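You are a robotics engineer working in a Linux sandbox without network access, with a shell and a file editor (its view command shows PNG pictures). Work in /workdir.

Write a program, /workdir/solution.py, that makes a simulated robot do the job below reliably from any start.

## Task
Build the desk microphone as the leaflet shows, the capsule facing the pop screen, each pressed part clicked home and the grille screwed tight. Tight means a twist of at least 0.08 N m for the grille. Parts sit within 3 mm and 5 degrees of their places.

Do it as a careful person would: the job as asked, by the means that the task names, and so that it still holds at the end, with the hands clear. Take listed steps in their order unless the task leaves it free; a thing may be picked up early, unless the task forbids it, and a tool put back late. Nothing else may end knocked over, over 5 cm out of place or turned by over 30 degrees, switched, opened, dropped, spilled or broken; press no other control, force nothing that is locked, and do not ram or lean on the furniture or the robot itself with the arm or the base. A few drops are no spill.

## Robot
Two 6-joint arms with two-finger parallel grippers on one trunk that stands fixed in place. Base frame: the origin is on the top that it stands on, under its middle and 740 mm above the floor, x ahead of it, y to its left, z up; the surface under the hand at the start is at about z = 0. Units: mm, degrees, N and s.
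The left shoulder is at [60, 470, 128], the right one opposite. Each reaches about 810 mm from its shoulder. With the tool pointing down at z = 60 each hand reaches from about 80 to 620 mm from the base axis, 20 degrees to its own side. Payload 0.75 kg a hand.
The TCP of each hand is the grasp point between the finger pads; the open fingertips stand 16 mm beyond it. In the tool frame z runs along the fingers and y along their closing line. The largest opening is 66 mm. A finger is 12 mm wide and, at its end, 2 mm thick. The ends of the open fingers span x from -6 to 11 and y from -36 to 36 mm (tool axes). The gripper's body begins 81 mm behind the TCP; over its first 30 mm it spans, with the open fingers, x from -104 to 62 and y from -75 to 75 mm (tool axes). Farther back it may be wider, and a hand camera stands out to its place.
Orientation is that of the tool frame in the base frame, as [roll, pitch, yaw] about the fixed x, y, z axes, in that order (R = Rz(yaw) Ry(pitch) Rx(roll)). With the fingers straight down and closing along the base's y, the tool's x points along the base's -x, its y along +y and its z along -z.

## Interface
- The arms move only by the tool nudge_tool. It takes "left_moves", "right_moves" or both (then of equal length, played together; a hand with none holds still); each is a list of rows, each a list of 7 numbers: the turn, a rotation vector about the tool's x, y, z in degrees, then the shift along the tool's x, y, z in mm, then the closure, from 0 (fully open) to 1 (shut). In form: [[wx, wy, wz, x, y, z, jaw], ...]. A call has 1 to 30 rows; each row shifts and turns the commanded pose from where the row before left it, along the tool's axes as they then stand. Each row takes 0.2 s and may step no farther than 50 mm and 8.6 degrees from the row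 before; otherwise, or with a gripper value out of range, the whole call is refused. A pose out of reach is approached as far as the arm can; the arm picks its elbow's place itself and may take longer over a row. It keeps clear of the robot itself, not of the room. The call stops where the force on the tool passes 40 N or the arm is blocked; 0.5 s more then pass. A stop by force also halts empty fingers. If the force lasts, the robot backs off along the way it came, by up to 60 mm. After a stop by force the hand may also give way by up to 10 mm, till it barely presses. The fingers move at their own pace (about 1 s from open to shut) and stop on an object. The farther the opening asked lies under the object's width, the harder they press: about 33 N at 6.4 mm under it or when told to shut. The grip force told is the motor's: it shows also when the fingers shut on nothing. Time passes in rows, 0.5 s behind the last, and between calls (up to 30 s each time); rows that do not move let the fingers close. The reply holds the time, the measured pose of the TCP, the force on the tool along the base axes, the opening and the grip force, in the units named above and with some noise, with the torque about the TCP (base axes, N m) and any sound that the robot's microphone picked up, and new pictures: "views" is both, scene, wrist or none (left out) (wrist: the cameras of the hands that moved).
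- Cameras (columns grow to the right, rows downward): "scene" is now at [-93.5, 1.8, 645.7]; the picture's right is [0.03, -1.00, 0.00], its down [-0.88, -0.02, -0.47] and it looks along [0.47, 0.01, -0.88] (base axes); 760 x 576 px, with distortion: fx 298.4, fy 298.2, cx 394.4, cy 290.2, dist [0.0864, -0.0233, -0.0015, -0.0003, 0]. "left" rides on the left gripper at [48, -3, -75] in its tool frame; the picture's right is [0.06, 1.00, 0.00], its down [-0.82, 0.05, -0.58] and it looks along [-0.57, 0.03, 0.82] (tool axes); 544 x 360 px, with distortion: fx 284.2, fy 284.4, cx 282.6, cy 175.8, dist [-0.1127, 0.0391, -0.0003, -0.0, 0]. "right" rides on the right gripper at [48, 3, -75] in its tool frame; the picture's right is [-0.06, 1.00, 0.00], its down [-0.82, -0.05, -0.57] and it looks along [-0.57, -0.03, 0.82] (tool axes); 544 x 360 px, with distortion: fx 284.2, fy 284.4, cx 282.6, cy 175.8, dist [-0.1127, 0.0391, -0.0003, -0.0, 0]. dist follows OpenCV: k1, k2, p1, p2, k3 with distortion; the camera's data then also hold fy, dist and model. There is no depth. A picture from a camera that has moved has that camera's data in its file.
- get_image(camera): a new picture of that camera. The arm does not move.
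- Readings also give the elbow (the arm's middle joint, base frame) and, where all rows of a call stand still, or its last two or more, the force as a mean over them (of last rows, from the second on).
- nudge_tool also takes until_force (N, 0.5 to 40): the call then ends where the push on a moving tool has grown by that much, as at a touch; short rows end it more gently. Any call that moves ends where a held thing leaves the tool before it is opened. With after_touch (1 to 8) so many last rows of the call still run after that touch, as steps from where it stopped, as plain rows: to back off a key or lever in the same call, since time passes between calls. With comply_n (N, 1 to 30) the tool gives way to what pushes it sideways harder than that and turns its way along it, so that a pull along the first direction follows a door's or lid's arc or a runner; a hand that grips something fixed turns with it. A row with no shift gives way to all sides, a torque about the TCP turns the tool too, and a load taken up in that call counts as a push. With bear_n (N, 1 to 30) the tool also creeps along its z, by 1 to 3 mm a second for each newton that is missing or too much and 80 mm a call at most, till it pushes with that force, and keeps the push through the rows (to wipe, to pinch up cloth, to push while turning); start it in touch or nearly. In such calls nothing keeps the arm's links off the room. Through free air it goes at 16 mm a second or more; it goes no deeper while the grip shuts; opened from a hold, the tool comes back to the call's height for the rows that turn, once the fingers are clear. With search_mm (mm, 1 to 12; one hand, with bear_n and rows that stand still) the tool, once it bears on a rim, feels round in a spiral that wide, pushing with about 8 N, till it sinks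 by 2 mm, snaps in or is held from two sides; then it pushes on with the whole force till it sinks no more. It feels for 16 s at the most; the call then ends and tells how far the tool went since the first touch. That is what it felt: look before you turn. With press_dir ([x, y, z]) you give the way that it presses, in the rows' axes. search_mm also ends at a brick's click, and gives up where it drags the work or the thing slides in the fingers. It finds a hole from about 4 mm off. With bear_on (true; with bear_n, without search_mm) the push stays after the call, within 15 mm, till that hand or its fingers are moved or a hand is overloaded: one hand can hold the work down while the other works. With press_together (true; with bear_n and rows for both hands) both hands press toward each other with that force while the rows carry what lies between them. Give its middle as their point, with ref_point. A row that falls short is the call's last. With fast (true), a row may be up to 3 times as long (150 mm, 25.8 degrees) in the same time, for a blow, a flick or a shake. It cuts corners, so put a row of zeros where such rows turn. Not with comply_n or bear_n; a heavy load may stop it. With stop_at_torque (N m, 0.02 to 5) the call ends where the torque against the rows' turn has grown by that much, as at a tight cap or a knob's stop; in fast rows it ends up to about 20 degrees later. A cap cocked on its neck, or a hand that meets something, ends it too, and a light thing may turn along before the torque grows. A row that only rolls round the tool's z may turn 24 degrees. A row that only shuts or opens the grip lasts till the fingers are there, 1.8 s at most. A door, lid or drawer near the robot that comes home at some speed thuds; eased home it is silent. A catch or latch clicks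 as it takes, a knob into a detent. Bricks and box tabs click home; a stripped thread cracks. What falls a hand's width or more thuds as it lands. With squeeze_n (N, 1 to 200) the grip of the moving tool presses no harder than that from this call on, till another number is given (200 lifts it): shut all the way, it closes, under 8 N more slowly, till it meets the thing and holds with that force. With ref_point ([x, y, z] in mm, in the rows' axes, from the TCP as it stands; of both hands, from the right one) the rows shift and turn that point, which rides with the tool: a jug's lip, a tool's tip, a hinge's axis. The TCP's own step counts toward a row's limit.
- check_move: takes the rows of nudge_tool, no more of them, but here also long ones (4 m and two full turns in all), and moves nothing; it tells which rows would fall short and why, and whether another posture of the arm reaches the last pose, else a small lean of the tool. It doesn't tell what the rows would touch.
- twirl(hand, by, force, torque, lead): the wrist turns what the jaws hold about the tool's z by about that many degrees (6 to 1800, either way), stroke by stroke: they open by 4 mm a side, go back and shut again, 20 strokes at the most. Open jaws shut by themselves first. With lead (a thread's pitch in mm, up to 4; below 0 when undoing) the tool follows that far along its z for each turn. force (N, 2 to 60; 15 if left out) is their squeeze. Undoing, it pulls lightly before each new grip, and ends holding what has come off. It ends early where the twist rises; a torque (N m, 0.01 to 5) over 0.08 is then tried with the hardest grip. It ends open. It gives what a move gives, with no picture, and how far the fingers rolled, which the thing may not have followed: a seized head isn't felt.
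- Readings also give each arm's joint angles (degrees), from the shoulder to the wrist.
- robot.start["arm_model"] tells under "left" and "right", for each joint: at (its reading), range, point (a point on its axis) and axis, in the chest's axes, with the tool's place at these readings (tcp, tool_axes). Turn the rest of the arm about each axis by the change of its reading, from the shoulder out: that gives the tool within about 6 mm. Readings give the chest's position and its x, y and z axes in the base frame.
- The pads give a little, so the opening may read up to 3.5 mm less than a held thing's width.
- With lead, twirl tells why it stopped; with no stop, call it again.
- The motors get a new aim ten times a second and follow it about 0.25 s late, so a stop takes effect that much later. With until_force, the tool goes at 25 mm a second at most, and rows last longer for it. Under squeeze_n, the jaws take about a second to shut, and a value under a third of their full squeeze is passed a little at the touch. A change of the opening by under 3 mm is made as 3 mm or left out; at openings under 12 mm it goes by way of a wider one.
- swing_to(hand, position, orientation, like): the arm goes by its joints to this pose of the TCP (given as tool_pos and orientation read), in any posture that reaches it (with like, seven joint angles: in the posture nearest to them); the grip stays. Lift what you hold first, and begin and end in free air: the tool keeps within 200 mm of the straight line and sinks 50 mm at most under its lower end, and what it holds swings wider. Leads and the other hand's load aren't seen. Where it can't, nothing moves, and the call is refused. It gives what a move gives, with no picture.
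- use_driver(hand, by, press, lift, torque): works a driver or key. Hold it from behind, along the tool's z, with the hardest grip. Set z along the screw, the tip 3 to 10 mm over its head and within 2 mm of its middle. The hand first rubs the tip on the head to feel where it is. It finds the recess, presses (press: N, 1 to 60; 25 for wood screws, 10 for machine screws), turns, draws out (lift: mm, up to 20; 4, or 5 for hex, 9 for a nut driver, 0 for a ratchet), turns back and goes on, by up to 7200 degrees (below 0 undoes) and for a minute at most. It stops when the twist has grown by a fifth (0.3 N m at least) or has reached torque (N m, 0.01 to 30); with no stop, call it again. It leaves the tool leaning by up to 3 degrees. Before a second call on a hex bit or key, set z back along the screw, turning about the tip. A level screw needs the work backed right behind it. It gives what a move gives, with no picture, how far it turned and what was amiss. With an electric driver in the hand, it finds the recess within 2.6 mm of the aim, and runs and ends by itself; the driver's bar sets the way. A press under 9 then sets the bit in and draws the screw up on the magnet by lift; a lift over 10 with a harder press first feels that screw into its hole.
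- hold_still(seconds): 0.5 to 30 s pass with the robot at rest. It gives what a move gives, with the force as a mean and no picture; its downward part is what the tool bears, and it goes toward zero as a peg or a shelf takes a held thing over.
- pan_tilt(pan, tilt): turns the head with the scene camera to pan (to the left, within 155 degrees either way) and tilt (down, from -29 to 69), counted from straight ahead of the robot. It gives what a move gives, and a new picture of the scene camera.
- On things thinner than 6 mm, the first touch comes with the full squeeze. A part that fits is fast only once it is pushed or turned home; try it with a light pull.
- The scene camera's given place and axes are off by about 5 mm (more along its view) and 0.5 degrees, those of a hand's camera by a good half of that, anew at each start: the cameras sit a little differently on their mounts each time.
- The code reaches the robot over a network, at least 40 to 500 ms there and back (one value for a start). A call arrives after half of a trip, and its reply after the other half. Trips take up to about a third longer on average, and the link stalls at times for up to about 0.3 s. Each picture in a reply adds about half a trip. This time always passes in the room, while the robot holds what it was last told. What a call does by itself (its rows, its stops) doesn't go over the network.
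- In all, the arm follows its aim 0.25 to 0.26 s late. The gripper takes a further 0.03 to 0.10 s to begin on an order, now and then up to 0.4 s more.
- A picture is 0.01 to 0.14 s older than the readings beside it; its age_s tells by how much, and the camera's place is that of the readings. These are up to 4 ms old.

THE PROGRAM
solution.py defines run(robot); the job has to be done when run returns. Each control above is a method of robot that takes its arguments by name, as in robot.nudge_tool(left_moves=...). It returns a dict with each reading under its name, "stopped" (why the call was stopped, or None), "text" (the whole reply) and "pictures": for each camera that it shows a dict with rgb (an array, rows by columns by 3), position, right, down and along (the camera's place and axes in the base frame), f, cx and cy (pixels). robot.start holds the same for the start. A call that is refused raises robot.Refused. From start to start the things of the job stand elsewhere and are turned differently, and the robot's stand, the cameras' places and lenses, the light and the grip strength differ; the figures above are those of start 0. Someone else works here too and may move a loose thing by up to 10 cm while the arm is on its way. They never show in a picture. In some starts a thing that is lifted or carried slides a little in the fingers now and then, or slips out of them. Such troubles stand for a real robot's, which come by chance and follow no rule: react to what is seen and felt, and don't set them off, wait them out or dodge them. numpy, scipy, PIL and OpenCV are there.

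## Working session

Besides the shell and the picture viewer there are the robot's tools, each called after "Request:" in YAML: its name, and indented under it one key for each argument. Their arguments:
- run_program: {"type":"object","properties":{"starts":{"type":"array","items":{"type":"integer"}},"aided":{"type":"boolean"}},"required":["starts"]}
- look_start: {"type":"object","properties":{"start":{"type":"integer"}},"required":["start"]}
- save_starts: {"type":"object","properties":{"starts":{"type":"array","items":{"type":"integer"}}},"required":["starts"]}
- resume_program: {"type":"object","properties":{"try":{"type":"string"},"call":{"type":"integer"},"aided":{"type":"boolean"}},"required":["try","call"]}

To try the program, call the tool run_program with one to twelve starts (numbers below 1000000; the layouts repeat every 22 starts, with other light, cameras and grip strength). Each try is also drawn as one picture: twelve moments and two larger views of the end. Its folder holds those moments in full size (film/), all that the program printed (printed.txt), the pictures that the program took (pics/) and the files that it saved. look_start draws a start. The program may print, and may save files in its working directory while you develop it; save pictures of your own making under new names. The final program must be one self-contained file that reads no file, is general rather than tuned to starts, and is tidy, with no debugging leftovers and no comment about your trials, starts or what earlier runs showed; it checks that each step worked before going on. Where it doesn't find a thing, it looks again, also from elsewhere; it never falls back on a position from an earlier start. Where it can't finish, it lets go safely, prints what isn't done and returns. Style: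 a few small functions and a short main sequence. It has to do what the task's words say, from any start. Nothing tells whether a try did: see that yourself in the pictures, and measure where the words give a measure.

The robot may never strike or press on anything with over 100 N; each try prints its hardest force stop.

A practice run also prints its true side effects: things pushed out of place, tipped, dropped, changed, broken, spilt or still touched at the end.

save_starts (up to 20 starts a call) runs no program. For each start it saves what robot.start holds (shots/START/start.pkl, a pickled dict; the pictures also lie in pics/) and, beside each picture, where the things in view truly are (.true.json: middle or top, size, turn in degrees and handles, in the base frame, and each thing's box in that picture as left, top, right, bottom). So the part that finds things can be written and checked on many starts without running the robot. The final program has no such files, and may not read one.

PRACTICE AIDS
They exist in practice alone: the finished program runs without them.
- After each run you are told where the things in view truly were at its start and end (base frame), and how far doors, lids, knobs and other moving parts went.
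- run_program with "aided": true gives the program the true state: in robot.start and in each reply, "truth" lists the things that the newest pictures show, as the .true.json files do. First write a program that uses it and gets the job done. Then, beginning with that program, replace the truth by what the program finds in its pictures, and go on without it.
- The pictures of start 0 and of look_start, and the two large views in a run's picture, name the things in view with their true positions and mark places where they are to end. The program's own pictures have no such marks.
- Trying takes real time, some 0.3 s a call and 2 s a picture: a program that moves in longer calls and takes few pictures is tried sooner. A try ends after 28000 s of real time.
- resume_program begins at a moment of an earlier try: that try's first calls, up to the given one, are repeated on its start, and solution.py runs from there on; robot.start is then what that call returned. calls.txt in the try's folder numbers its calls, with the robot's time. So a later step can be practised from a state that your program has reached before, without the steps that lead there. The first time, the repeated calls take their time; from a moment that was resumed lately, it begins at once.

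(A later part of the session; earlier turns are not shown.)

Request:
run_program:
  starts: [109,112,113,114,118,119,120,123,124,125,126,130]
  aided: true

```text
start 109: the program ran to its end; ended at 1513 s after 770 calls; force stops 0; side effects: none; picture: runs/039_start109/film.png
truly, at the start (base frame, mm): microphone foot middle [119.0, -36.0, 37.0], turned 86.0 degrees; stem tube middle [14.0, 166.0, 15.0], turned -118.0 degrees; rubber damper middle [165.0, 275.0, 6.0], turned -167.0 degrees; brass band middle [252.0, -10.0, 5.0], turned 105.0 degrees; body sleeve middle [6.0, 240.0, 32.0], turned 95.0 degrees; gain knob middle [288.0, -111.0, 9.0], turned 18.0 degrees; bottom cup middle [177.0, 183.0, 13.0], turned -97.0 degrees; circuit board middle [194.0, -221.0, 37.0], turned -124.0 degrees; capsule deck middle [-39.0, -104.0, 12.0], turned -35.0 degrees; capsule middle [230.0, -99.0, 6.0], turned 29.0 degrees; grille middle [26.0, -269.0, 25.0], turned 87.0 degrees; pop screen middle [136.0, -308.0, 109.0], turned -124.0 degrees; microphone leaflet middle [431.0, 81.0, 133.0], turned -86.0 degrees; parts rack middle [164.0, -267.0, 10.0], turned -124.0 degrees
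truly, at the end (base frame, mm): microphone foot middle [121.0, -36.0, 37.0], turned 87.0 degrees; brass band middle [123.0, -1.0, 73.0], turned 91.0 degrees; body sleeve middle [123.0, -1.0, 110.0], turned 114.0 degrees; gain knob middle [152.0, -49.0, 29.0], turned 24.0 degrees; capsule deck middle [123.0, -1.0, 147.0], turned -93.0 degrees; grille middle [123.0, -1.0, 184.0], turned 130.0 degrees; pop screen middle [118.0, -96.0, 122.0], turned 87.0 degrees; parts rack middle [164.0, -268.0, 10.0], turned -124.0 degrees
[572] Trying again: the grille slipped out of the fingers.
calls 770 time 1513.3 cpu 289

start 112: the program ran to its end; ended at 1677 s after 479 calls; force stops 0; side effects: none; picture: runs/039_start112/film.png
truly, at the start (base frame, mm): microphone foot middle [223.0, -43.0, 37.0], turned -64.0 degrees; stem tube middle [130.0, 208.0, 15.0], turned -135.0 degrees; rubber damper middle [66.0, 215.0, 6.0], turned 34.0 degrees; brass band middle [148.0, 142.0, 5.0], turned 110.0 degrees; body sleeve middle [240.0, 150.0, 32.0], turned 99.0 degrees; gain knob middle [91.0, -71.0, 9.0], turned 125.0 degrees; bottom cup middle [83.0, 338.0, 13.0], turned 100.0 degrees; circuit board middle [191.0, -277.0, 37.0], turned -59.0 degrees; capsule deck middle [77.0, -172.0, 12.0], turned 61.0 degrees; capsule middle [202.0, -203.0, 6.0], turned 142.0 degrees; grille middle [420.0, -271.0, 25.0], turned 66.0 degrees; pop screen middle [245.0, -368.0, 109.0], turned -59.0 degrees; microphone leaflet middle [510.0, 9.0, 133.0], turned -91.0 degrees; parts rack middle [219.0, -325.0, 10.0], turned -59.0 degrees
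truly, at the end (base frame, mm): microphone foot middle [223.0, -43.0, 37.0], turned -64.0 degrees; stem tube middle [239.0, -74.0, 33.0], turned -144.0 degrees; rubber damper middle [239.0, -74.0, 53.0], turned 83.0 degrees; brass band middle [148.0, 142.0, 5.0], turned 110.0 degrees; body sleeve middle [240.0, 150.0, 32.0], turned 99.0 degrees; gain knob middle [189.0, -47.0, 29.0], turned 150.0 degrees; bottom cup middle [83.0, 338.0, 13.0], turned 100.0 degrees; circuit board middle [191.0, -277.0, 37.0], turned -59.0 degrees; capsule deck middle [77.0, -172.0, 12.0], turned 61.0 degrees; capsule middle [202.0, -203.0, 6.0], turned 142.0 degrees; grille middle [420.0, -271.0, 25.0], turned 66.0 degrees; pop screen middle [245.0, -368.0, 109.0], turned -59.0 degrees; parts rack middle [219.0, -325.0, 10.0], turned -59.0 degrees
[293] Trying again: the bottom cup is nowhere to be seen.
[304] Trying again: no hand can take the bottom cup further.
[319] Trying again: the bottom cup is not where it seemed to be.
[338] Trying again: the bottom cup is not where it seemed to be.
[355] Trying again: the bottom cup is not where it seemed to be.
[375] Trying again: the bottom cup is not where it was.
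[395] Trying again: the bottom cup is not where it was.
[406] Trying again: no hand can take the bottom cup further.
[427] Trying again: the bottom cup is not where it was.
[445] Trying again: the bottom cup is not where it seemed to be.
[461] Trying again: the bottom cup is not where it seemed to be.
[476] Trying again: the bottom cup is not where it seemed to be.
[476] Stopped: the bottom cup could not be fitted. Not fitted: bottom cup, circuit board, brass band, body sleeve, capsule deck, capsule, grille, pop screen
calls 479 time 1677.1 cpu 1011

start 113: the program ran to its end; ended at 1485 s after 758 calls; force stops 0; side effects: none; picture: runs/039_start113/film.png
truly, at the start (base frame, mm): microphone foot middle [175.0, -56.0, 37.0], turned -96.0 degrees; stem tube middle [50.0, 319.0, 15.0], turned -58.0 degrees; rubber damper middle [30.0, 163.0, 6.0], turned 54.0 degrees; brass band middle [134.0, 247.0, 5.0], turned 54.0 degrees; body sleeve middle [294.0, 97.0, 32.0], turned 169.0 degrees; gain knob middle [-6.0, -308.0, 9.0], turned -125.0 degrees; bottom cup middle [139.0, 106.0, 13.0], turned -172.0 degrees; circuit board middle [242.0, -234.0, 37.0], turned -107.0 degrees; capsule deck middle [305.0, -82.0, 12.0], turned 154.0 degrees; capsule middle [3.0, -119.0, 6.0], turned 173.0 degrees; grille middle [62.0, -245.0, 25.0], turned 12.0 degrees; pop screen middle [212.0, -335.0, 109.0], turned -107.0 degrees; microphone leaflet middle [480.0, 24.0, 133.0], turned -88.0 degrees; parts rack middle [226.0, -287.0, 10.0], turned -107.0 degrees
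truly, at the end (base frame, mm): microphone foot middle [175.0, -56.0, 37.0], turned -96.0 degrees; brass band middle [172.0, -90.0, 73.0], turned 39.0 degrees; body sleeve middle [171.0, -90.0, 110.0], turned 169.0 degrees; gain knob middle [144.0, -41.0, 29.0], turned -112.0 degrees; capsule deck middle [171.0, -91.0, 147.0], turned 84.0 degrees; capsule middle [171.0, -91.0, 174.0], turned 85.0 degrees; grille middle [171.0, -91.0, 184.0], turned 134.0 degrees; pop screen middle [181.0, 4.0, 122.0], turned -97.0 degrees; parts rack middle [225.0, -288.0, 10.0], turned -107.0 degrees
[420] Trying again: the capsule deck is not where it was.
calls 758 time 1484.5 cpu 277

start 114: the program ran to its end; ended at 1595 s after 752 calls; force stops 0; side effects: none; picture: runs/039_start114/film.png
truly, at the start (base frame, mm): microphone foot middle [106.0, 122.0, 37.0], turned -1.0 degrees; stem tube middle [221.0, 268.0, 15.0], turned -178.0 degrees; rubber damper middle [304.0, 300.0, 6.0], turned 95.0 degrees; brass band middle [25.0, 248.0, 5.0], turned 110.0 degrees; body sleeve middle [289.0, 134.0, 32.0], turned 129.0 degrees; gain knob middle [-10.0, -103.0, 9.0], turned 162.0 degrees; bottom cup middle [312.0, 53.0, 13.0], turned -164.0 degrees; circuit board middle [210.0, -264.0, 37.0], turned -104.0 degrees; capsule deck middle [63.0, -89.0, 12.0], turned 71.0 degrees; capsule middle [37.0, -266.0, 6.0], turned 54.0 degrees; grille middle [248.0, -173.0, 25.0], turned 105.0 degrees; pop screen middle [185.0, -366.0, 109.0], turned -104.0 degrees; parts rack middle [197.0, -317.0, 10.0], turned -104.0 degrees; microphone leaflet middle [481.0, 64.0, 133.0], turned -91.0 degrees
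truly, at the end (base frame, mm): microphone foot middle [106.0, 122.0, 37.0], turned -1.0 degrees; stem tube middle [141.0, 121.0, 33.0], turned 157.0 degrees; rubber damper middle [141.0, 121.0, 53.0], turned 53.0 degrees; brass band middle [141.0, 121.0, 73.0], turned 125.0 degrees; body sleeve middle [140.0, 121.0, 110.0], turned 110.0 degrees; gain knob middle [94.0, 90.0, 29.0], turned -178.0 degrees; bottom cup middle [141.0, 121.0, 73.0], turned 180.0 degrees; capsule deck middle [141.0, 121.0, 147.0], turned 0.0 degrees; grille middle [141.0, 121.0, 184.0], turned -178.0 degrees; pop screen middle [46.0, 123.0, 122.0], turned -1.0 degrees; parts rack middle [196.0, -319.0, 10.0], turned -104.0 degrees
calls 752 time 1594.9 cpu 309

start 118: the program ran to its end; ended at 1516 s after 785 calls; force stops 0; side effects: none; picture: runs/039_start118/film.png
truly, at the start (base frame, mm): microphone foot middle [117.0, 129.0, 37.0], turned 8.0 degrees; stem tube middle [261.0, 130.0, 15.0], turned 100.0 degrees; rubber damper middle [-24.0, 243.0, 6.0], turned -54.0 degrees; brass band middle [90.0, 335.0, 5.0], turned 152.0 degrees; body sleeve middle [172.0, -13.0, 32.0], turned 25.0 degrees; gain knob middle [-26.0, -321.0, 9.0], turned 171.0 degrees; bottom cup middle [210.0, 365.0, 13.0], turned -121.0 degrees; circuit board middle [110.0, -114.0, 37.0], turned -103.0 degrees; capsule deck middle [-18.0, -114.0, 12.0], turned -116.0 degrees; capsule middle [248.0, -103.0, 6.0], turned -5.0 degrees; grille middle [146.0, -329.0, 25.0], turned -118.0 degrees; pop screen middle [86.0, -216.0, 109.0], turned -103.0 degrees; microphone leaflet middle [454.0, 76.0, 133.0], turned -87.0 degrees; parts rack middle [98.0, -167.0, 10.0], turned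 -103.0 degrees
truly, at the end (base frame, mm): microphone foot middle [117.0, 129.0, 37.0], turned 8.0 degrees; brass band middle [151.0, 134.0, 73.0], turned 167.0 degrees; body sleeve middle [152.0, 134.0, 110.0], turned 20.0 degrees; gain knob middle [109.0, 95.0, 29.0], turned 124.0 degrees; capsule deck middle [151.0, 134.0, 147.0], turned 8.0 degrees; grille middle [151.0, 134.0, 184.0], turned -34.0 degrees; pop screen middle [57.0, 121.0, 122.0], turned 7.0 degrees
calls 785 time 1515.8 cpu 346

start 119: the program ran to its end; ended at 1333 s after 674 calls; force stops 0; side effects: none; picture: runs/039_start119/film.png
truly, at the start (base frame, mm): microphone foot middle [148.0, -9.0, 37.0], turned -104.0 degrees; stem tube middle [174.0, 266.0, 15.0], turned 155.0 degrees; rubber damper middle [17.0, 184.0, 6.0], turned -120.0 degrees; brass band middle [279.0, 126.0, 5.0], turned 126.0 degrees; body sleeve middle [307.0, -19.0, 32.0], turned -59.0 degrees; gain knob middle [-13.0, -124.0, 9.0], turned -104.0 degrees; bottom cup middle [192.0, 137.0, 13.0], turned -79.0 degrees; circuit board middle [213.0, -266.0, 37.0], turned -105.0 degrees; capsule deck middle [80.0, -283.0, 12.0], turned 160.0 degrees; capsule middle [338.0, -231.0, 6.0], turned 16.0 degrees; grille middle [220.0, -173.0, 25.0], turned 80.0 degrees; pop screen middle [186.0, -368.0, 109.0], turned -105.0 degrees; microphone leaflet middle [473.0, 43.0, 133.0], turned -91.0 degrees; parts rack middle [199.0, -320.0, 10.0], turned -105.0 degrees
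truly, at the end (base frame, mm): microphone foot middle [148.0, -9.0, 37.0], turned -104.0 degrees; brass band middle [140.0, -43.0, 73.0], turned 102.0 degrees; body sleeve middle [140.0, -43.0, 110.0], turned -48.0 degrees; gain knob middle [120.0, 10.0, 29.0], turned -81.0 degrees; capsule deck middle [140.0, -43.0, 147.0], turned 76.0 degrees; capsule middle [140.0, -43.0, 174.0], turned 76.0 degrees; grille middle [140.0, -43.0, 184.0], turned -56.0 degrees; pop screen middle [162.0, 49.0, 122.0], turned -104.0 degrees; parts rack middle [199.0, -320.0, 10.0], turned -105.0 degrees
calls 674 time 1332.5 cpu 276

start 120: the program ran to its end; ended at 1304 s after 677 calls; force stops 0; side effects: none; picture: runs/039_start120/film.png
truly, at the start (base frame, mm): microphone foot middle [203.0, 110.0, 37.0], turned -93.0 degrees; stem tube middle [68.0, -125.0, 15.0], turned -117.0 degrees; rubber damper middle [48.0, 216.0, 6.0], turned -127.0 degrees; brass band middle [87.0, 319.0, 5.0], turned -10.0 degrees; body sleeve middle [313.0, 206.0, 32.0], turned -115.0 degrees; gain knob middle [38.0, 70.0, 9.0], turned 116.0 degrees; bottom cup middle [176.0, 322.0, 13.0], turned 114.0 degrees; circuit board middle [142.0, -113.0, 37.0], turned -83.0 degrees; capsule deck middle [298.0, -69.0, 12.0], turned -17.0 degrees; capsule middle [250.0, -160.0, 6.0], turned -52.0 degrees; grille middle [44.0, -244.0, 25.0], turned 88.0 degrees; pop screen middle [156.0, -217.0, 109.0], turned -83.0 degrees; parts rack middle [150.0, -168.0, 10.0], turned -83.0 degrees; microphone leaflet middle [471.0, 93.0, 133.0], turned -91.0 degrees
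truly, at the end (base frame, mm): microphone foot middle [204.0, 110.0, 37.0], turned -93.0 degrees; brass band middle [201.0, 75.0, 73.0], turned 16.0 degrees; body sleeve middle [202.0, 75.0, 110.0], turned -149.0 degrees; gain knob middle [172.0, 124.0, 29.0], turned 1.0 degrees; capsule deck middle [201.0, 75.0, 147.0], turned -93.0 degrees; grille middle [201.0, 75.0, 184.0], turned -120.0 degrees; pop screen middle [207.0, 170.0, 122.0], turned -93.0 degrees
[93] Trying again: the stem tube is not where it was.
calls 677 time 1303.5 cpu 267

start 123: the program ran to its end; ended at 1225 s after 660 calls; force stops 0; side effects: none; picture: runs/039_start123/film.png
truly, at the start (base frame, mm): microphone foot middle [172.0, 7.0, 37.0], turned -29.0 degrees; stem tube middle [88.0, -160.0, 15.0], turned 16.0 degrees; rubber damper middle [149.0, 342.0, 6.0], turned 71.0 degrees; brass band middle [21.0, 179.0, 5.0], turned -28.0 degrees; body sleeve middle [325.0, 25.0, 32.0], turned 172.0 degrees; gain knob middle [324.0, -235.0, 9.0], turned -163.0 degrees; bottom cup middle [141.0, 190.0, 13.0], turned -86.0 degrees; circuit board middle [247.0, -148.0, 37.0], turned -96.0 degrees; capsule deck middle [27.0, -268.0, 12.0], turned 152.0 degrees; capsule middle [345.0, -118.0, 6.0], turned -84.0 degrees; grille middle [377.0, -319.0, 25.0], turned -146.0 degrees; pop screen middle [236.0, -253.0, 109.0], turned -96.0 degrees; microphone leaflet middle [493.0, -41.0, 133.0], turned -88.0 degrees; parts rack middle [241.0, -203.0, 10.0], turned -96.0 degrees
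truly, at the end (base frame, mm): microphone foot middle [172.0, 7.0, 37.0], turned -29.0 degrees; stem tube middle [202.0, -10.0, 33.0], turned 16.0 degrees; rubber damper middle [202.0, -10.0, 53.0], turned 16.0 degrees; brass band middle [202.0, -10.0, 73.0], turned -8.0 degrees; body sleeve middle [203.0, -11.0, 110.0], turned 155.0 degrees; gain knob middle [146.0, -15.0, 29.0], turned -124.0 degrees; bottom cup middle [202.0, -10.0, 73.0], turned -29.0 degrees; capsule deck middle [202.0, -10.0, 147.0], turned 151.0 degrees; grille middle [202.0, -10.0, 184.0], turned -11.0 degrees; pop screen middle [119.0, 36.0, 122.0], turned -30.0 degrees; parts rack middle [240.0, -203.0, 10.0], turned -96.0 degrees
calls 660 time 1224.5 cpu 302

start 124: the program ran to its end; ended at 1502 s after 773 calls; force stops 0; side effects: none; picture: runs/039_start124/film.png
truly, at the start (base frame, mm): microphone foot middle [181.0, 30.0, 37.0], turned -5.0 degrees; stem tube middle [47.0, -214.0, 15.0], turned -55.0 degrees; rubber damper middle [318.0, 54.0, 6.0], turned -116.0 degrees; brass band middle [38.0, 198.0, 5.0], turned -3.0 degrees; body sleeve middle [273.0, 189.0, 32.0], turned -122.0 degrees; gain knob middle [112.0, -273.0, 9.0], turned 6.0 degrees; bottom cup middle [227.0, 376.0, 13.0], turned 130.0 degrees; circuit board middle [263.0, -174.0, 37.0], turned -107.0 degrees; capsule deck middle [10.0, -122.0, 12.0], turned -37.0 degrees; capsule middle [354.0, -199.0, 6.0], turned 100.0 degrees; grille middle [-19.0, -297.0, 25.0], turned -30.0 degrees; pop screen middle [232.0, -274.0, 109.0], turned -107.0 degrees; parts rack middle [247.0, -226.0, 10.0], turned -107.0 degrees; microphone leaflet middle [507.0, 28.0, 133.0], turned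 -88.0 degrees
truly, at the end (base frame, mm): microphone foot middle [181.0, 30.0, 37.0], turned -5.0 degrees; brass band middle [217.0, 27.0, 73.0], turned 19.0 degrees; body sleeve middle [216.0, 26.0, 110.0], turned -140.0 degrees; gain knob middle [166.0, -1.0, 29.0], turned 11.0 degrees; capsule deck middle [216.0, 27.0, 147.0], turned -5.0 degrees; grille middle [216.0, 27.0, 184.0], turned -171.0 degrees; pop screen middle [121.0, 35.0, 122.0], turned -3.0 degrees; parts rack middle [246.0, -227.0, 10.0], turned -107.0 degrees
calls 773 time 1501.5 cpu 270

start 125: the program ran to its end; ended at 1415 s after 742 calls; force stops 0; side effects: none; picture: runs/039_start125/film.png
truly, at the start (base frame, mm): microphone foot middle [212.0, 1.0, 37.0], turned -95.0 degrees; stem tube middle [38.0, -91.0, 15.0], turned -23.0 degrees; rubber damper middle [312.0, 157.0, 6.0], turned -166.0 degrees; brass band middle [36.0, 256.0, 5.0], turned -18.0 degrees; body sleeve middle [322.0, -34.0, 32.0], turned -17.0 degrees; gain knob middle [44.0, -148.0, 9.0], turned -9.0 degrees; bottom cup middle [119.0, 233.0, 13.0], turned 24.0 degrees; circuit board middle [257.0, -211.0, 37.0], turned -88.0 degrees; capsule deck middle [371.0, -292.0, 12.0], turned -84.0 degrees; capsule middle [140.0, -142.0, 6.0], turned 170.0 degrees; grille middle [11.0, -217.0, 25.0], turned 4.0 degrees; pop screen middle [260.0, -315.0, 109.0], turned -88.0 degrees; microphone leaflet middle [476.0, -25.0, 133.0], turned -88.0 degrees; parts rack middle [258.0, -265.0, 10.0], turned -88.0 degrees
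truly, at the end (base frame, mm): microphone foot middle [212.0, 1.0, 37.0], turned -95.0 degrees; stem tube middle [209.0, -34.0, 33.0], turned -20.0 degrees; rubber damper middle [209.0, -33.0, 53.0], turned 172.0 degrees; brass band middle [209.0, -34.0, 73.0], turned 13.0 degrees; body sleeve middle [209.0, -34.0, 110.0], turned -5.0 degrees; gain knob middle [181.0, 16.0, 29.0], turned -17.0 degrees; bottom cup middle [209.0, -34.0, 73.0], turned 85.0 degrees; capsule deck middle [209.0, -34.0, 147.0], turned -95.0 degrees; grille middle [209.0, -34.0, 184.0], turned -136.0 degrees; pop screen middle [217.0, 61.0, 122.0], turned 85.0 degrees; parts rack middle [257.0, -267.0, 10.0], turned -88.0 degrees
calls 742 time 1414.5 cpu 266

start 126: the program ran to its end; ended at 1500 s after 777 calls; force stops 0; side effects: none; picture: runs/039_start126/film.png
truly, at the start (base frame, mm): microphone foot middle [186.0, -6.0, 37.0], turned -86.0 degrees; stem tube middle [285.0, -54.0, 15.0], turned -61.0 degrees; rubber damper middle [300.0, 18.0, 6.0], turned 67.0 degrees; brass band middle [199.0, 183.0, 5.0], turned -73.0 degrees; body sleeve middle [123.0, 141.0, 32.0], turned -94.0 degrees; gain knob middle [286.0, -132.0, 9.0], turned -128.0 degrees; bottom cup middle [186.0, 360.0, 13.0], turned -123.0 degrees; circuit board middle [289.0, -197.0, 37.0], turned -106.0 degrees; capsule deck middle [387.0, -403.0, 12.0], turned 37.0 degrees; capsule middle [0.0, -165.0, 6.0], turned 97.0 degrees; grille middle [107.0, -289.0, 25.0], turned -96.0 degrees; pop screen middle [260.0, -298.0, 109.0], turned -106.0 degrees; parts rack middle [274.0, -250.0, 10.0], turned -106.0 degrees
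truly, at the end (base frame, mm): microphone foot middle [186.0, -6.0, 37.0], turned -86.0 degrees; stem tube middle [188.0, -41.0, 33.0], turned -33.0 degrees; rubber damper middle [188.0, -40.0, 53.0], turned 56.0 degrees; brass band middle [188.0, -41.0, 73.0], turned -147.0 degrees; body sleeve middle [189.0, -41.0, 110.0], turned -89.0 degrees; gain knob middle [154.0, 4.0, 29.0], turned -101.0 degrees; bottom cup middle [188.0, -41.0, 73.0], turned -86.0 degrees; capsule deck middle [188.0, -41.0, 147.0], turned 93.0 degrees; capsule middle [188.0, -41.0, 174.0], turned -87.0 degrees; grille middle [188.0, -41.0, 184.0], turned -48.0 degrees; pop screen middle [183.0, 54.0, 122.0], turned -86.0 degrees; parts rack middle [273.0, -253.0, 10.0], turned -106.0 degrees
[429] Trying again: the capsule deck is not where it seemed to be.
[431] Trying again: the capsule deck is not where it seemed to be.
calls 777 time 1499.5 cpu 369

start 130: the program ran to its end; ended at 1491 s after 761 calls; force stops 0; side effects: none; picture: runs/039_start130/film.png
truly, at the start (base frame, mm): microphone foot middle [259.0, -45.0, 37.0], turned 90.0 degrees; stem tube middle [83.0, 33.0, 15.0], turned -85.0 degrees; rubber damper middle [81.0, 104.0, 6.0], turned -75.0 degrees; brass band middle [163.0, 212.0, 5.0], turned -168.0 degrees; body sleeve middle [57.0, 270.0, 32.0], turned -71.0 degrees; gain knob middle [73.0, -341.0, 9.0], turned -20.0 degrees; bottom cup middle [256.0, 127.0, 13.0], turned -122.0 degrees; circuit board middle [256.0, -192.0, 37.0], turned -74.0 degrees; capsule deck middle [164.0, -203.0, 12.0], turned -27.0 degrees; capsule middle [48.0, -258.0, 6.0], turned -112.0 degrees; grille middle [55.0, -131.0, 25.0], turned 155.0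 degrees; pop screen middle [285.0, -293.0, 109.0], turned -74.0 degrees; microphone leaflet middle [474.0, 87.0, 133.0], turned -95.0 degrees; parts rack middle [271.0, -245.0, 10.0], turned -74.0 degrees
truly, at the end (base frame, mm): microphone foot middle [258.0, -44.0, 37.0], turned 90.0 degrees; stem tube middle [258.0, -10.0, 33.0], turned -66.0 degrees; brass band middle [259.0, -10.0, 73.0], turned -165.0 degrees; body sleeve middle [258.0, -10.0, 110.0], turned -44.0 degrees; gain knob middle [290.0, -56.0, 29.0], turned 18.0 degrees; bottom cup middle [258.0, -9.0, 73.0], turned -90.0 degrees; capsule deck middle [258.0, -9.0, 147.0], turned -90.0 degrees; grille middle [258.0, -9.0, 184.0], turned 137.0 degrees; pop screen middle [259.0, -104.0, 122.0], turned 91.0 degrees; parts rack middle [270.0, -246.0, 10.0], turned -75.0 degrees
[561] Trying again: the grille is not where it was.
calls 761 time 1490.6 cpu 287
```

```bash
cd /workdir; grep -E "cup|SWEEP|head|PRINT|====" runs/039_start112/dev.txt | cut -c1-250 | awk 'NR<75'; ls runs/039_start112/heads
```

```text
[3 9]    head 0 69
[3 9]     search bottom cup 0.34 at [ 80. 330.  -0.] lean 0 miss 8
[3 9]     search bottom cup 0.33 at [ 80. 330.  -0.] lean 0 miss 8
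[3 9]     search bottom cup 0.00
[3 9]     search bottom cup 0.00
[4 36]    head 0 45
[4 36]     search bottom cup 0.00
[4 36]     search bottom cup 0.00
[4 36]     search bottom cup 0.00
[4 36]     search bottom cup 0.00
[5 43]    head 50 65
[5 43]     search bottom cup 0.00
[5 43]     search bottom cup 0.00
[5 43]     search bottom cup 0.00
[5 43]     search bottom cup 0.00
[6 51]    head -50 65
[6 51]     search bottom cup 0.27 at [424. 153.  -0.] lean 0 miss 388!!
[6 51]     search bottom cup 0.27 at [424. 153.  -0.] lean 0 miss 388!!
[6 51]     search bottom cup 0.27 at [424. 153.  -0.] lean 0 miss 388!!
[6 51]     search bottom cup 0.27 at [424. 153.  -0.] lean 0 miss 388!!
[6 51]   survey foot:0.48/8 leaflet:0.41/25 rack:0.54/12 screen:0.69/15 sleeve:0.60/6 deck:0.60/9 band:0.55/9 board:0.49/9 damper:0.65/9 capsule:0.47/10 knob:0.55/9 grille:0.32/668!! cup:0.27/388!! tube:0.45/8
[35 108]    head 0 69
[35 108]     search bottom cup 0.35 at [ 73. 338.  -0.] lean 0 miss 10
[35 108]     search bottom cup 0.35 at [ 73. 338.  -0.] lean 0 miss 10
[35 108]     search bottom cup 0.05
[35 108]     search bottom cup 0.05
[36 136]    head 0 45
[36 136]     search bottom cup 0.14 at [ 400. -265.   -0.] lean 0 miss 681!!
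[36 136]     search bottom cup 0.14 at [ 400. -265.   -0.] lean 0 miss 681!!
[36 136]     search bottom cup 0.14 at [ 400. -265.   -0.] lean 0 miss 681!!
[36 136]     search bottom cup 0.14 at [ 400. -265.   -0.] lean 0 miss 681!!
[37 144]    head 50 65
[37 144]     search bottom cup 0.00
[37 144]     search bottom cup 0.00
[37 144]     search bottom cup 0.00
[37 144]     search bottom cup 0.00
[38 153]    head -50 65
[38 153]     search bottom cup 0.13 at [242. 103.  -0.] lean 0 miss 283!!
[38 153]     search bottom cup 0.13 at [242. 103.  -0.] lean 0 miss 283!!
[38 153]     search bottom cup 0.13 at [242. 103.  -0.] lean 0 miss 283!!
[38 153]     search bottom cup 0.13 at [242. 103.  -0.] lean 0 miss 283!!
[39 164]    head 150 65
[39 164]     search bottom cup 0.07
[39 164]     search bottom cup 0.07
[39 164]     search bottom cup 0.07
[39 164]     search bottom cup 0.07
[39 164]   survey foot:0.50/7 leaflet:0.40/28 rack:0.53/8 screen:0.68/9 sleeve:0.60/6 deck:0.57/8 band:0.57/10 board:0.49/7 damper:0.65/11 capsule:0.47/6 knob:0.53/9 grille:0.37/680!! cup:NONE tube:0.45/9
[39 164]  SWEEP ['bottom cup']
[43 174]     search bottom cup 0.20 at [ 232. -157.    0.] lean 0 miss 517!!
[47 180]     search bottom cup 0.09
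[53 190]     search bottom cup 0.00
[57 195]     search bottom cup 0.13 at [436. 237.   0.] lean 0 miss 367!!
[63 204]     search bottom cup 0.06
[67 209]     search bottom cup 0.21 at [  70. -101.    0.] lean 0 miss 439!!
[73 222]     search bottom cup 0.08
[77 228]     search bottom cup 0.04
[77 228] ==== 0 gain knob
[80 238]    head 0 69
[80 238]     search bottom cup 0.00
[80 238]     search bottom cup 0.00
[80 238]     search bottom cup 0.00
[80 238]     search bottom cup 0.00
[81 246]    head 0 45
[81 246]     search bottom cup 0.14 at [ 403. -268.   -0.] lean 0 miss 685!!
[81 246]     search bottom cup 0.14 at [ 403. -268.   -0.] lean 0 miss 685!!
[81 246]     search bottom cup 0.14 at [ 403. -268.   -0.] lean 0 miss 685!!
[81 246]     search bottom cup 0.14 at [ 403. -268.   -0.] lean 0 miss 685!!
[82 255]    head 50 65
[82 255]     search bottom cup 0.00
[82 255]     search bottom cup 0.00
[82 255]     search bottom cup 0.00
[82 255]     search bottom cup 0.00
[83 262]    head -50 65
[83 262]     search bottom cup 0.12 at [242. 107.  -0.] lean 0 miss 281!!
0003.jpg
0035.jpg
0080.jpg
0134.jpg
0195.jpg
0251.jpg
0296.jpg
0307.jpg
0322.jpg
0341.jpg
0359.jpg
0378.jpg
0398.jpg
0409.jpg
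0431.jpg
0449.jpg
0464.jpg
```

View /workdir/runs/039_start112/heads/0003.jpg

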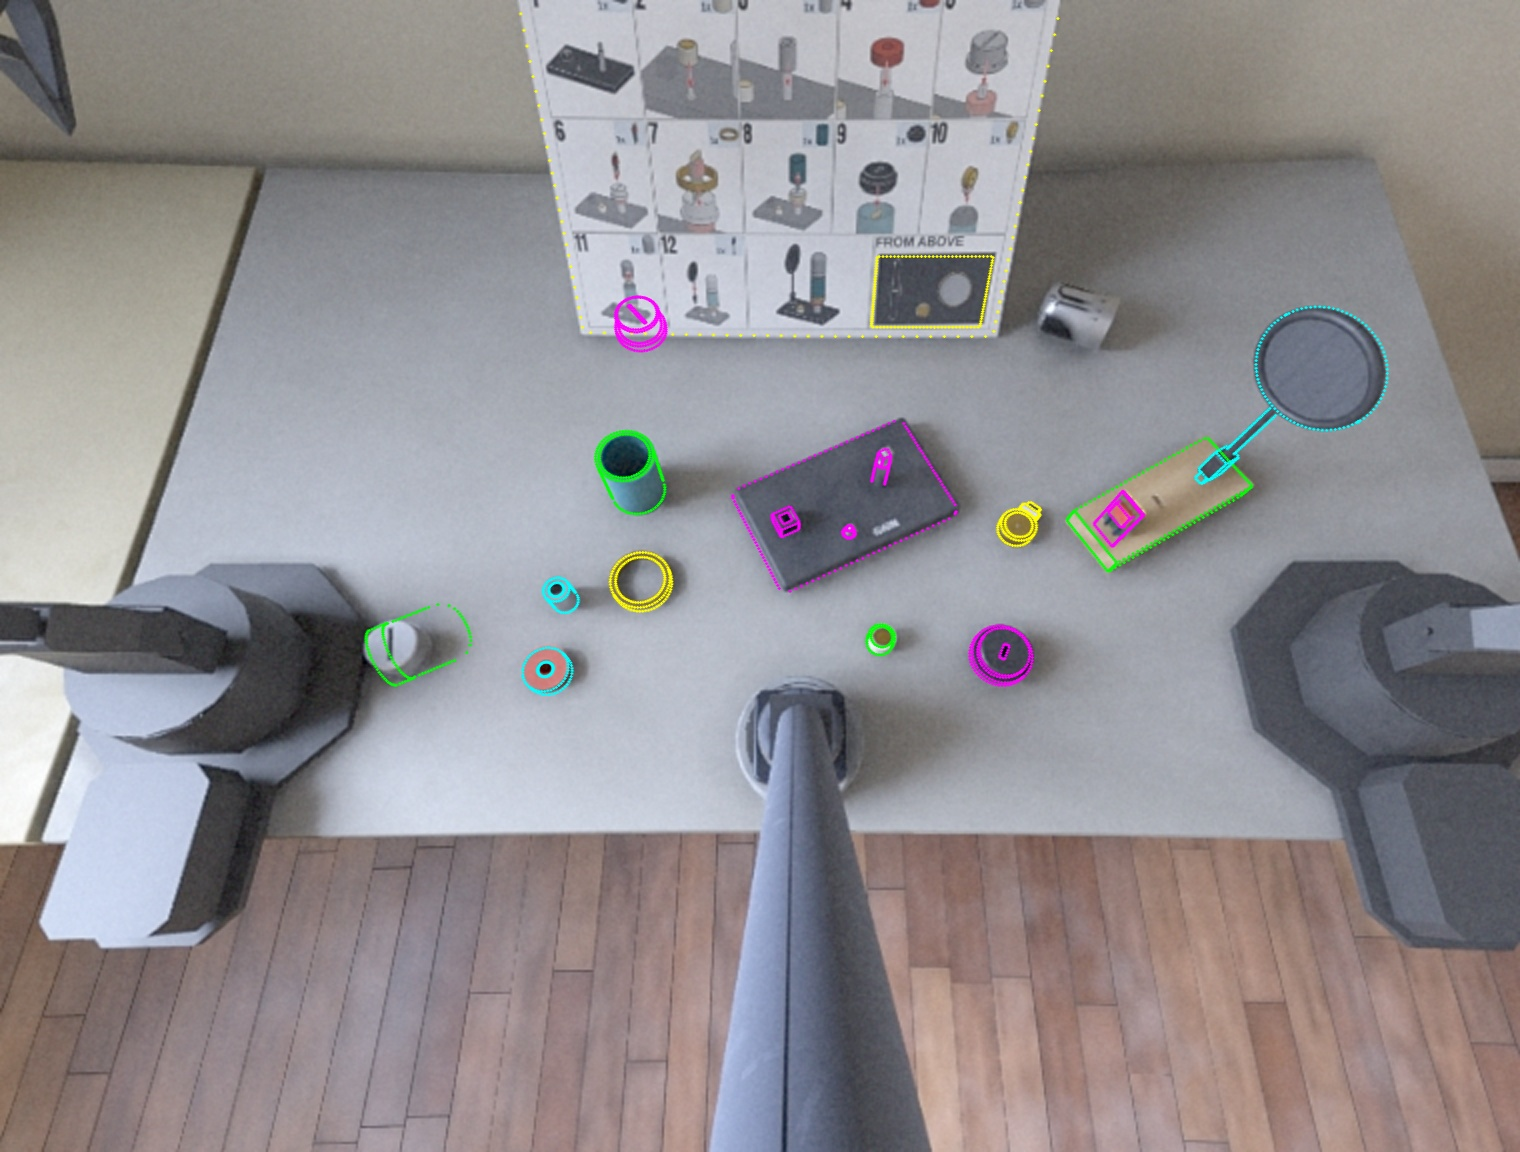

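```bash
cd /workdir; awk '/==== 3/{f=1} f' runs/039_start112/dev.txt | grep -vE "head|survey|settle" | uniq -f2 | cut -c1-150 | awk '!/search/ || /INSPECT/ || $6>0.19' | head -90; grep -E "search grille" runs/039_start112/dev.txt | head -8; grep -B12 -A12 "deck is not where it seemed" runs/039_start126/dev.txt | cut -c1-180 | head -60
```

```text
[248 587] ==== 3 bottom cup
[248 587]  LOCATE bottom cup
[255 628]  SWEEP ['bottom cup']
[293 688] PRINT Trying again: the bottom cup is nowhere to be seen.
[293 688]  LOCATE bottom cup
[296 698]     search bottom cup 0.24 at [272. 115.  26.] lean 101 miss 284!!
[296 698]  INSPECT bottom cup
[304 735]     placed bottom cup [430.  34.  26.] lean 101 miss 456!!
[304 735]   fit55 look bottom cup q=0.45 d [ 1.02 -0.02  0.2  -0.32  0.72  1.74] prior [4.  0.3 0.8 1.3 3.4 3.7] 0.3s
[304 735]       slot 0
[304 735] PRINT Trying again: no hand can take the bottom cup further.
[304 735]  LOCATE bottom cup
[307 764]     doubt bottom cup 0.12 miss 455!!
[307 764]     search bottom cup 0.22 at [140. -22.  26.] lean 101 miss 366!!
[307 764]  INSPECT bottom cup
[311 788]     search bottom cup 0.38 at [145.  76.  26.] lean 101 miss 257!!
[315 806]     search bottom cup 0.26 at [146. -27.  26.] lean 101 miss 372!!
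[319 830] PRINT Trying again: the bottom cup is not where it seemed to be.
[319 830]  LOCATE bottom cup
[322 865]     search bottom cup 0.21 at [142. -26.  26.] lean 101 miss 369!!
[322 865]  INSPECT bottom cup
[326 891]     search bottom cup 0.24 at [227. -61.  74.] lean 0 miss 424!!
[332 915]     search bottom cup 0.24 at [160. -82.  44.] lean 101 miss 426!!
[338 945] PRINT Trying again: the bottom cup is not where it seemed to be.
[338 945]  LOCATE bottom cup
[341 977]     search bottom cup 0.23 at [136. -11.  26.] lean 101 miss 355!!
[341 977]  INSPECT bottom cup
[345 1001]     search bottom cup 0.28 at [141. -21.  26.] lean 101 miss 365!!
[355 1047] PRINT Trying again: the bottom cup is not where it seemed to be.
[355 1047]  LOCATE bottom cup
[362 1136]     search bottom cup 0.24 at [272. 107.  26.] lean 101 miss 291!!
[362 1136]  INSPECT bottom cup
[366 1157]     search bottom cup 0.23 at [209.  53.  26.] lean 101 miss 301!!
[370 1172]     search bottom cup 0.24 at [416. -17.  26.] lean 101 miss 478!!
[370 1172]     placed bottom cup [424. -14.  26.] lean 101 miss 482!!
[370 1172]   fit56 look bottom cup q=0.39 d [-0.59 -0.02 -0.14  0.22 -2.05 -0.24] prior [4.  0.3 0.8 1.2 3.7 3.4] 0.3s
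[370 1172]       slot 1.5
[370 1172]   fit57 look bottom cup q=0.39 d [-1.01  0.03 -0.04 -1.33  1.43  0.57] prior [4.1 0.7 1.1 6.7 6.5 6.9] 0.5s
[370 1172]       slot 0
[372 1172]   plan 16.5 left w43 tip 0 tilt 56 45 [ 68.  43.  79. -66.  53. 114.] [ 27.  25. 109.  23.  86.  23.] to [268. 280.  23.]
[372 1172]  PICK bottom cup
[375 1196]   fit58 look bottom cup q=0.14 d [ 0.12  0.02  0.05 -0.1   0.61 -0.13] prior [1.6 0.3 0.5 1.4 3.7 3.5] 0.6s
[375 1196]       slot -16.0
[375 1196]   fit59 look bottom cup q=0.18 d [ -0.7    1.05   1.63 -16.53   5.74  -8.27] prior [2.  0.6 1.  5.9 6.3 6. ] 0.7s
[375 1196]       slot -17.0
[375 1196] PRINT Trying again: the bottom cup is not where it was.
[375 1196]  LOCATE bottom cup
[378 1205]  INSPECT bottom cup
[388 1231]     search bottom cup 0.29 at [411.   3.  26.] lean 101 miss 460!!
[388 1231]     placed bottom cup [411.   3.  26.] lean 101 miss 460!!
[388 1231]   fit60 look bottom cup q=0.24 d [ 0.35 -0.02  0.07  0.02 -0.12 -0.07] prior [3.9 0.3 0.8 1.2 3.3 3.2] 0.3s
[388 1231]       slot 0
[388 1231]   fit61 look bottom cup q=0.23 d [ 0.37 -0.14  0.13  0.78  0.35 -0.01] prior [4.1 0.8 1.1 6.1 5.7 6.7] 0.4s
[388 1231]       slot 0
[392 1253]   plan 12.3 left w43 tip 0 tilt 56 45 [ 69.  41.  84. -67.  54. 116.] [ 27.  25. 109.  23.  86.  23.] to [268. 280.  23.]
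[392 1253]  PICK bottom cup
[395 1260]   fit62 look bottom cup q=0.10 d [ 0.06  0.07  0.06 -0.22  0.47 -1.27] prior [1.3 0.3 0.5 1.4 3.7 3.5] 0.5s
[395 1260]       slot -14.0
[395 1260]   fit63 look bottom cup q=0.18 d [  0.1    1.09   2.37 -17.65  20.28  -4.  ] prior [1.8 0.6 1.  5.7 6.2 5.8] 0.7s
[395 1260]       slot -15.0
[395 1260] PRINT Trying again: the bottom cup is not where it was.
[395 1260]  LOCATE bottom cup
[398 1268]  INSPECT bottom cup
[406 1292]     search bottom cup 0.26 at [ 407. -103.   26.] lean 101 miss 540!!
[406 1292]     placed bottom cup [440. -12.  26.] lean 180 miss 500!!
[406 1292]   fit64 look bottom cup q=0.40 d [-0.    0.    0.01  0.68  0.22 -0.02] prior [0.3 0.2 4.  3.3 3.2 1.1] 0.3s
[406 1292]       slot 0
[406 1292]   fit65 look bottom cup q=0.40 d [-0.02  0.02  0.05  0.73  0.27  0.07] prior [0.9 0.6 4.2 6.8 5.4 6.7] 0.4s
[406 1292]       slot 0
[406 1292] PRINT Trying again: no hand can take the bottom cup further.
[406 1292]  LOCATE bottom cup
[409 1319]  INSPECT bottom cup
[417 1339]     search bottom cup 0.20 at [394.  -1.  -0.] lean 0 miss 460!!
[421 1357]     placed bottom cup [396.   3.  -0.] lean 0 miss 458!!
[421 1357]   fit66 look bottom cup q=0.36 d [ 0.01  0.01  0.02  0.96  0.15 -0.04] prior [0.3 0.3 4.  3.2 3.2 1.1] 0.4s
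[421 1357]       slot 0
[421 1357]   fit67 look bottom cup q=0.37 d [-0.37  0.12  0.36  1.59 -5.03  1.34] prior [0.9 0.7 4.2 6.2 5.9 5.9] 0.5s
[421 1357]       slot 0
[423 1357]   plan 2.0 right w43 tip None tilt 15 15 [  59.   47.   57.  -13.   68. -115.] [ 71.  26.  82.  -9.  82. -41.] to [228. -71.  86.]
[423 1357]  PICK bottom cup
[427 1388]   fit68 look bottom cup q=0.17 d [ 0.08 -0.12  0.23 -8.75 -4.4  -0.36] prior [0.3 0.3 1.2 3.2 3.1 1. ] 0.4s
[427 1388]       slot 0.0
[427 1388]   fit69 look bottom cup q=0.19 d [ -0.47   0.54   0.06 -11.35   0.35   4.01] prior [0.9 0.6 1.7 6.  5.7 5.9] 0.5s
[427 1388]       slot 0.0
[427 1388] PRINT Trying again: the bottom cup is not where it was.
[427 1388]  LOCATE bottom cup
[431 1398]     doubt bottom cup 0.18 miss 458!!
[432 1419]     search bottom cup 0.22 at [273. 112.  26.] lean 101 miss 288!!
[432 1419]  INSPECT bottom cup
[437 1444]     search bottom cup 0.38 at [189. 122.  26.] lean 101 miss 233!!
[3 9]     search grille 0.32 at [ 69. 335.  25.] lean 90 miss 668!!
[3 9]     search grille 0.32 at [ 69. 335.  25.] lean 90 miss 668!!
[3 9]     search grille 0.32 at [ 69. 335.  25.] lean 90 miss 668!!
[35 108]     search grille 0.37 at [ 71. 342.  25.] lean 90 miss 680!!
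[35 108]     search grille 0.37 at [ 71. 342.  25.] lean 90 miss 680!!
[35 108]     search grille 0.37 at [ 71. 342.  25.] lean 90 miss 680!!
[421 673]   fit137 look foot q=0.47 d [-0.14 -0.05  0.05 -0.06 -0.16 -0.23] prior [0.2 0.2 0.5 0.8 0.7 0.7] 0.7s
[423 676]     grip 64.9 -> 65.1 0.2
[425 678]     grip 66 -> 65.1 0.0
[426 679]   fit138 look foot q=0.50 d [-0.03 -0.02  0.03 -0.17  0.16 -0.14] prior [0.2 0.2 0.4 0.7 0.6 0.6] 0.7s
[426 679]   fit139 look body sleeve q=0.78 d [ 0.02 -0.07  0.    0.19  0.11  0.34] prior [2.  2.  1.6 2.1 2.  1.6] 0.3s
[426 679]    seated True home False [-0.16  0.03 -0.25  0.66 -0.31  0.73]
[426 679]   JOINED body sleeve {'centre': [189.0, -41.0, 110.0], 'size': [50.0, 50.0, 63.0], 'yaw': -89.0}
[426 679] ==== 7 capsule deck
[426 679]  LOCATE capsule deck
[429 686]    head 0 69
[429 686]   survey foot:0.65/3 leaflet:0.53/17 rack:0.62/2 screen:0.70/3 deck:0.17/676!! capsule:0.60/3 grille:0.58/3
[429 686]  INSPECT capsule deck
[429 686] PRINT Trying again: the capsule deck is not where it seemed to be.
[429 686]  LOCATE capsule deck
[430 688]    head 0 69
[430 688]     search capsule deck 0.18 at [635. 223.  -0.] lean 0 miss 673!!
[430 688]     search capsule deck 0.18 at [635. 223.  -0.] lean 0 miss 673!!
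[430 688]     search capsule deck 0.18 at [635. 223.  -0.] lean 0 miss 673!!
[430 688]     search capsule deck 0.18 at [635. 223.  -0.] lean 0 miss 673!!
[431 696]    head 0 45
[431 696]     search capsule deck 0.25 at [640. 226.  -0.] lean 0 miss 678!!
[431 696]     search capsule deck 0.25 at [640. 226.  -0.] lean 0 miss 678!!
[431 696]     search capsule deck 0.25 at [640. 226.  -0.] lean 0 miss 678!!
[431 696]     search capsule deck 0.25 at [640. 226.  -0.] lean 0 miss 678!!
[431 696]   survey foot:0.65/3 leaflet:0.53/17 rack:0.62/2 screen:0.70/3 deck:0.25/678!! capsule:0.60/3 grille:0.57/3
[431 696]  INSPECT capsule deck
[431 696] PRINT Trying again: the capsule deck is not where it seemed to be.
[431 696]  LOCATE capsule deck
[432 704]    head 0 69
[432 704]     search capsule deck 0.18 at [635. 220.  -0.] lean 0 miss 670!!
[432 704]     search capsule deck 0.18 at [635. 220.  -0.] lean 0 miss 670!!
[432 704]     search capsule deck 0.18 at [635. 220.  -0.] lean 0 miss 670!!
[432 704]     search capsule deck 0.18 at [635. 220.  -0.] lean 0 miss 670!!
[433 713]    head 0 45
[433 713]     search capsule deck 0.17 at [642. 427.  -0.] lean 0 miss 869!!
[433 713]     search capsule deck 0.17 at [642. 427.  -0.] lean 0 miss 869!!
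[433 713]     search capsule deck 0.17 at [642. 427.  -0.] lean 0 miss 869!!
[433 713]     search capsule deck 0.17 at [642. 427.  -0.] lean 0 miss 869!!
[434 721]    head 50 65
```

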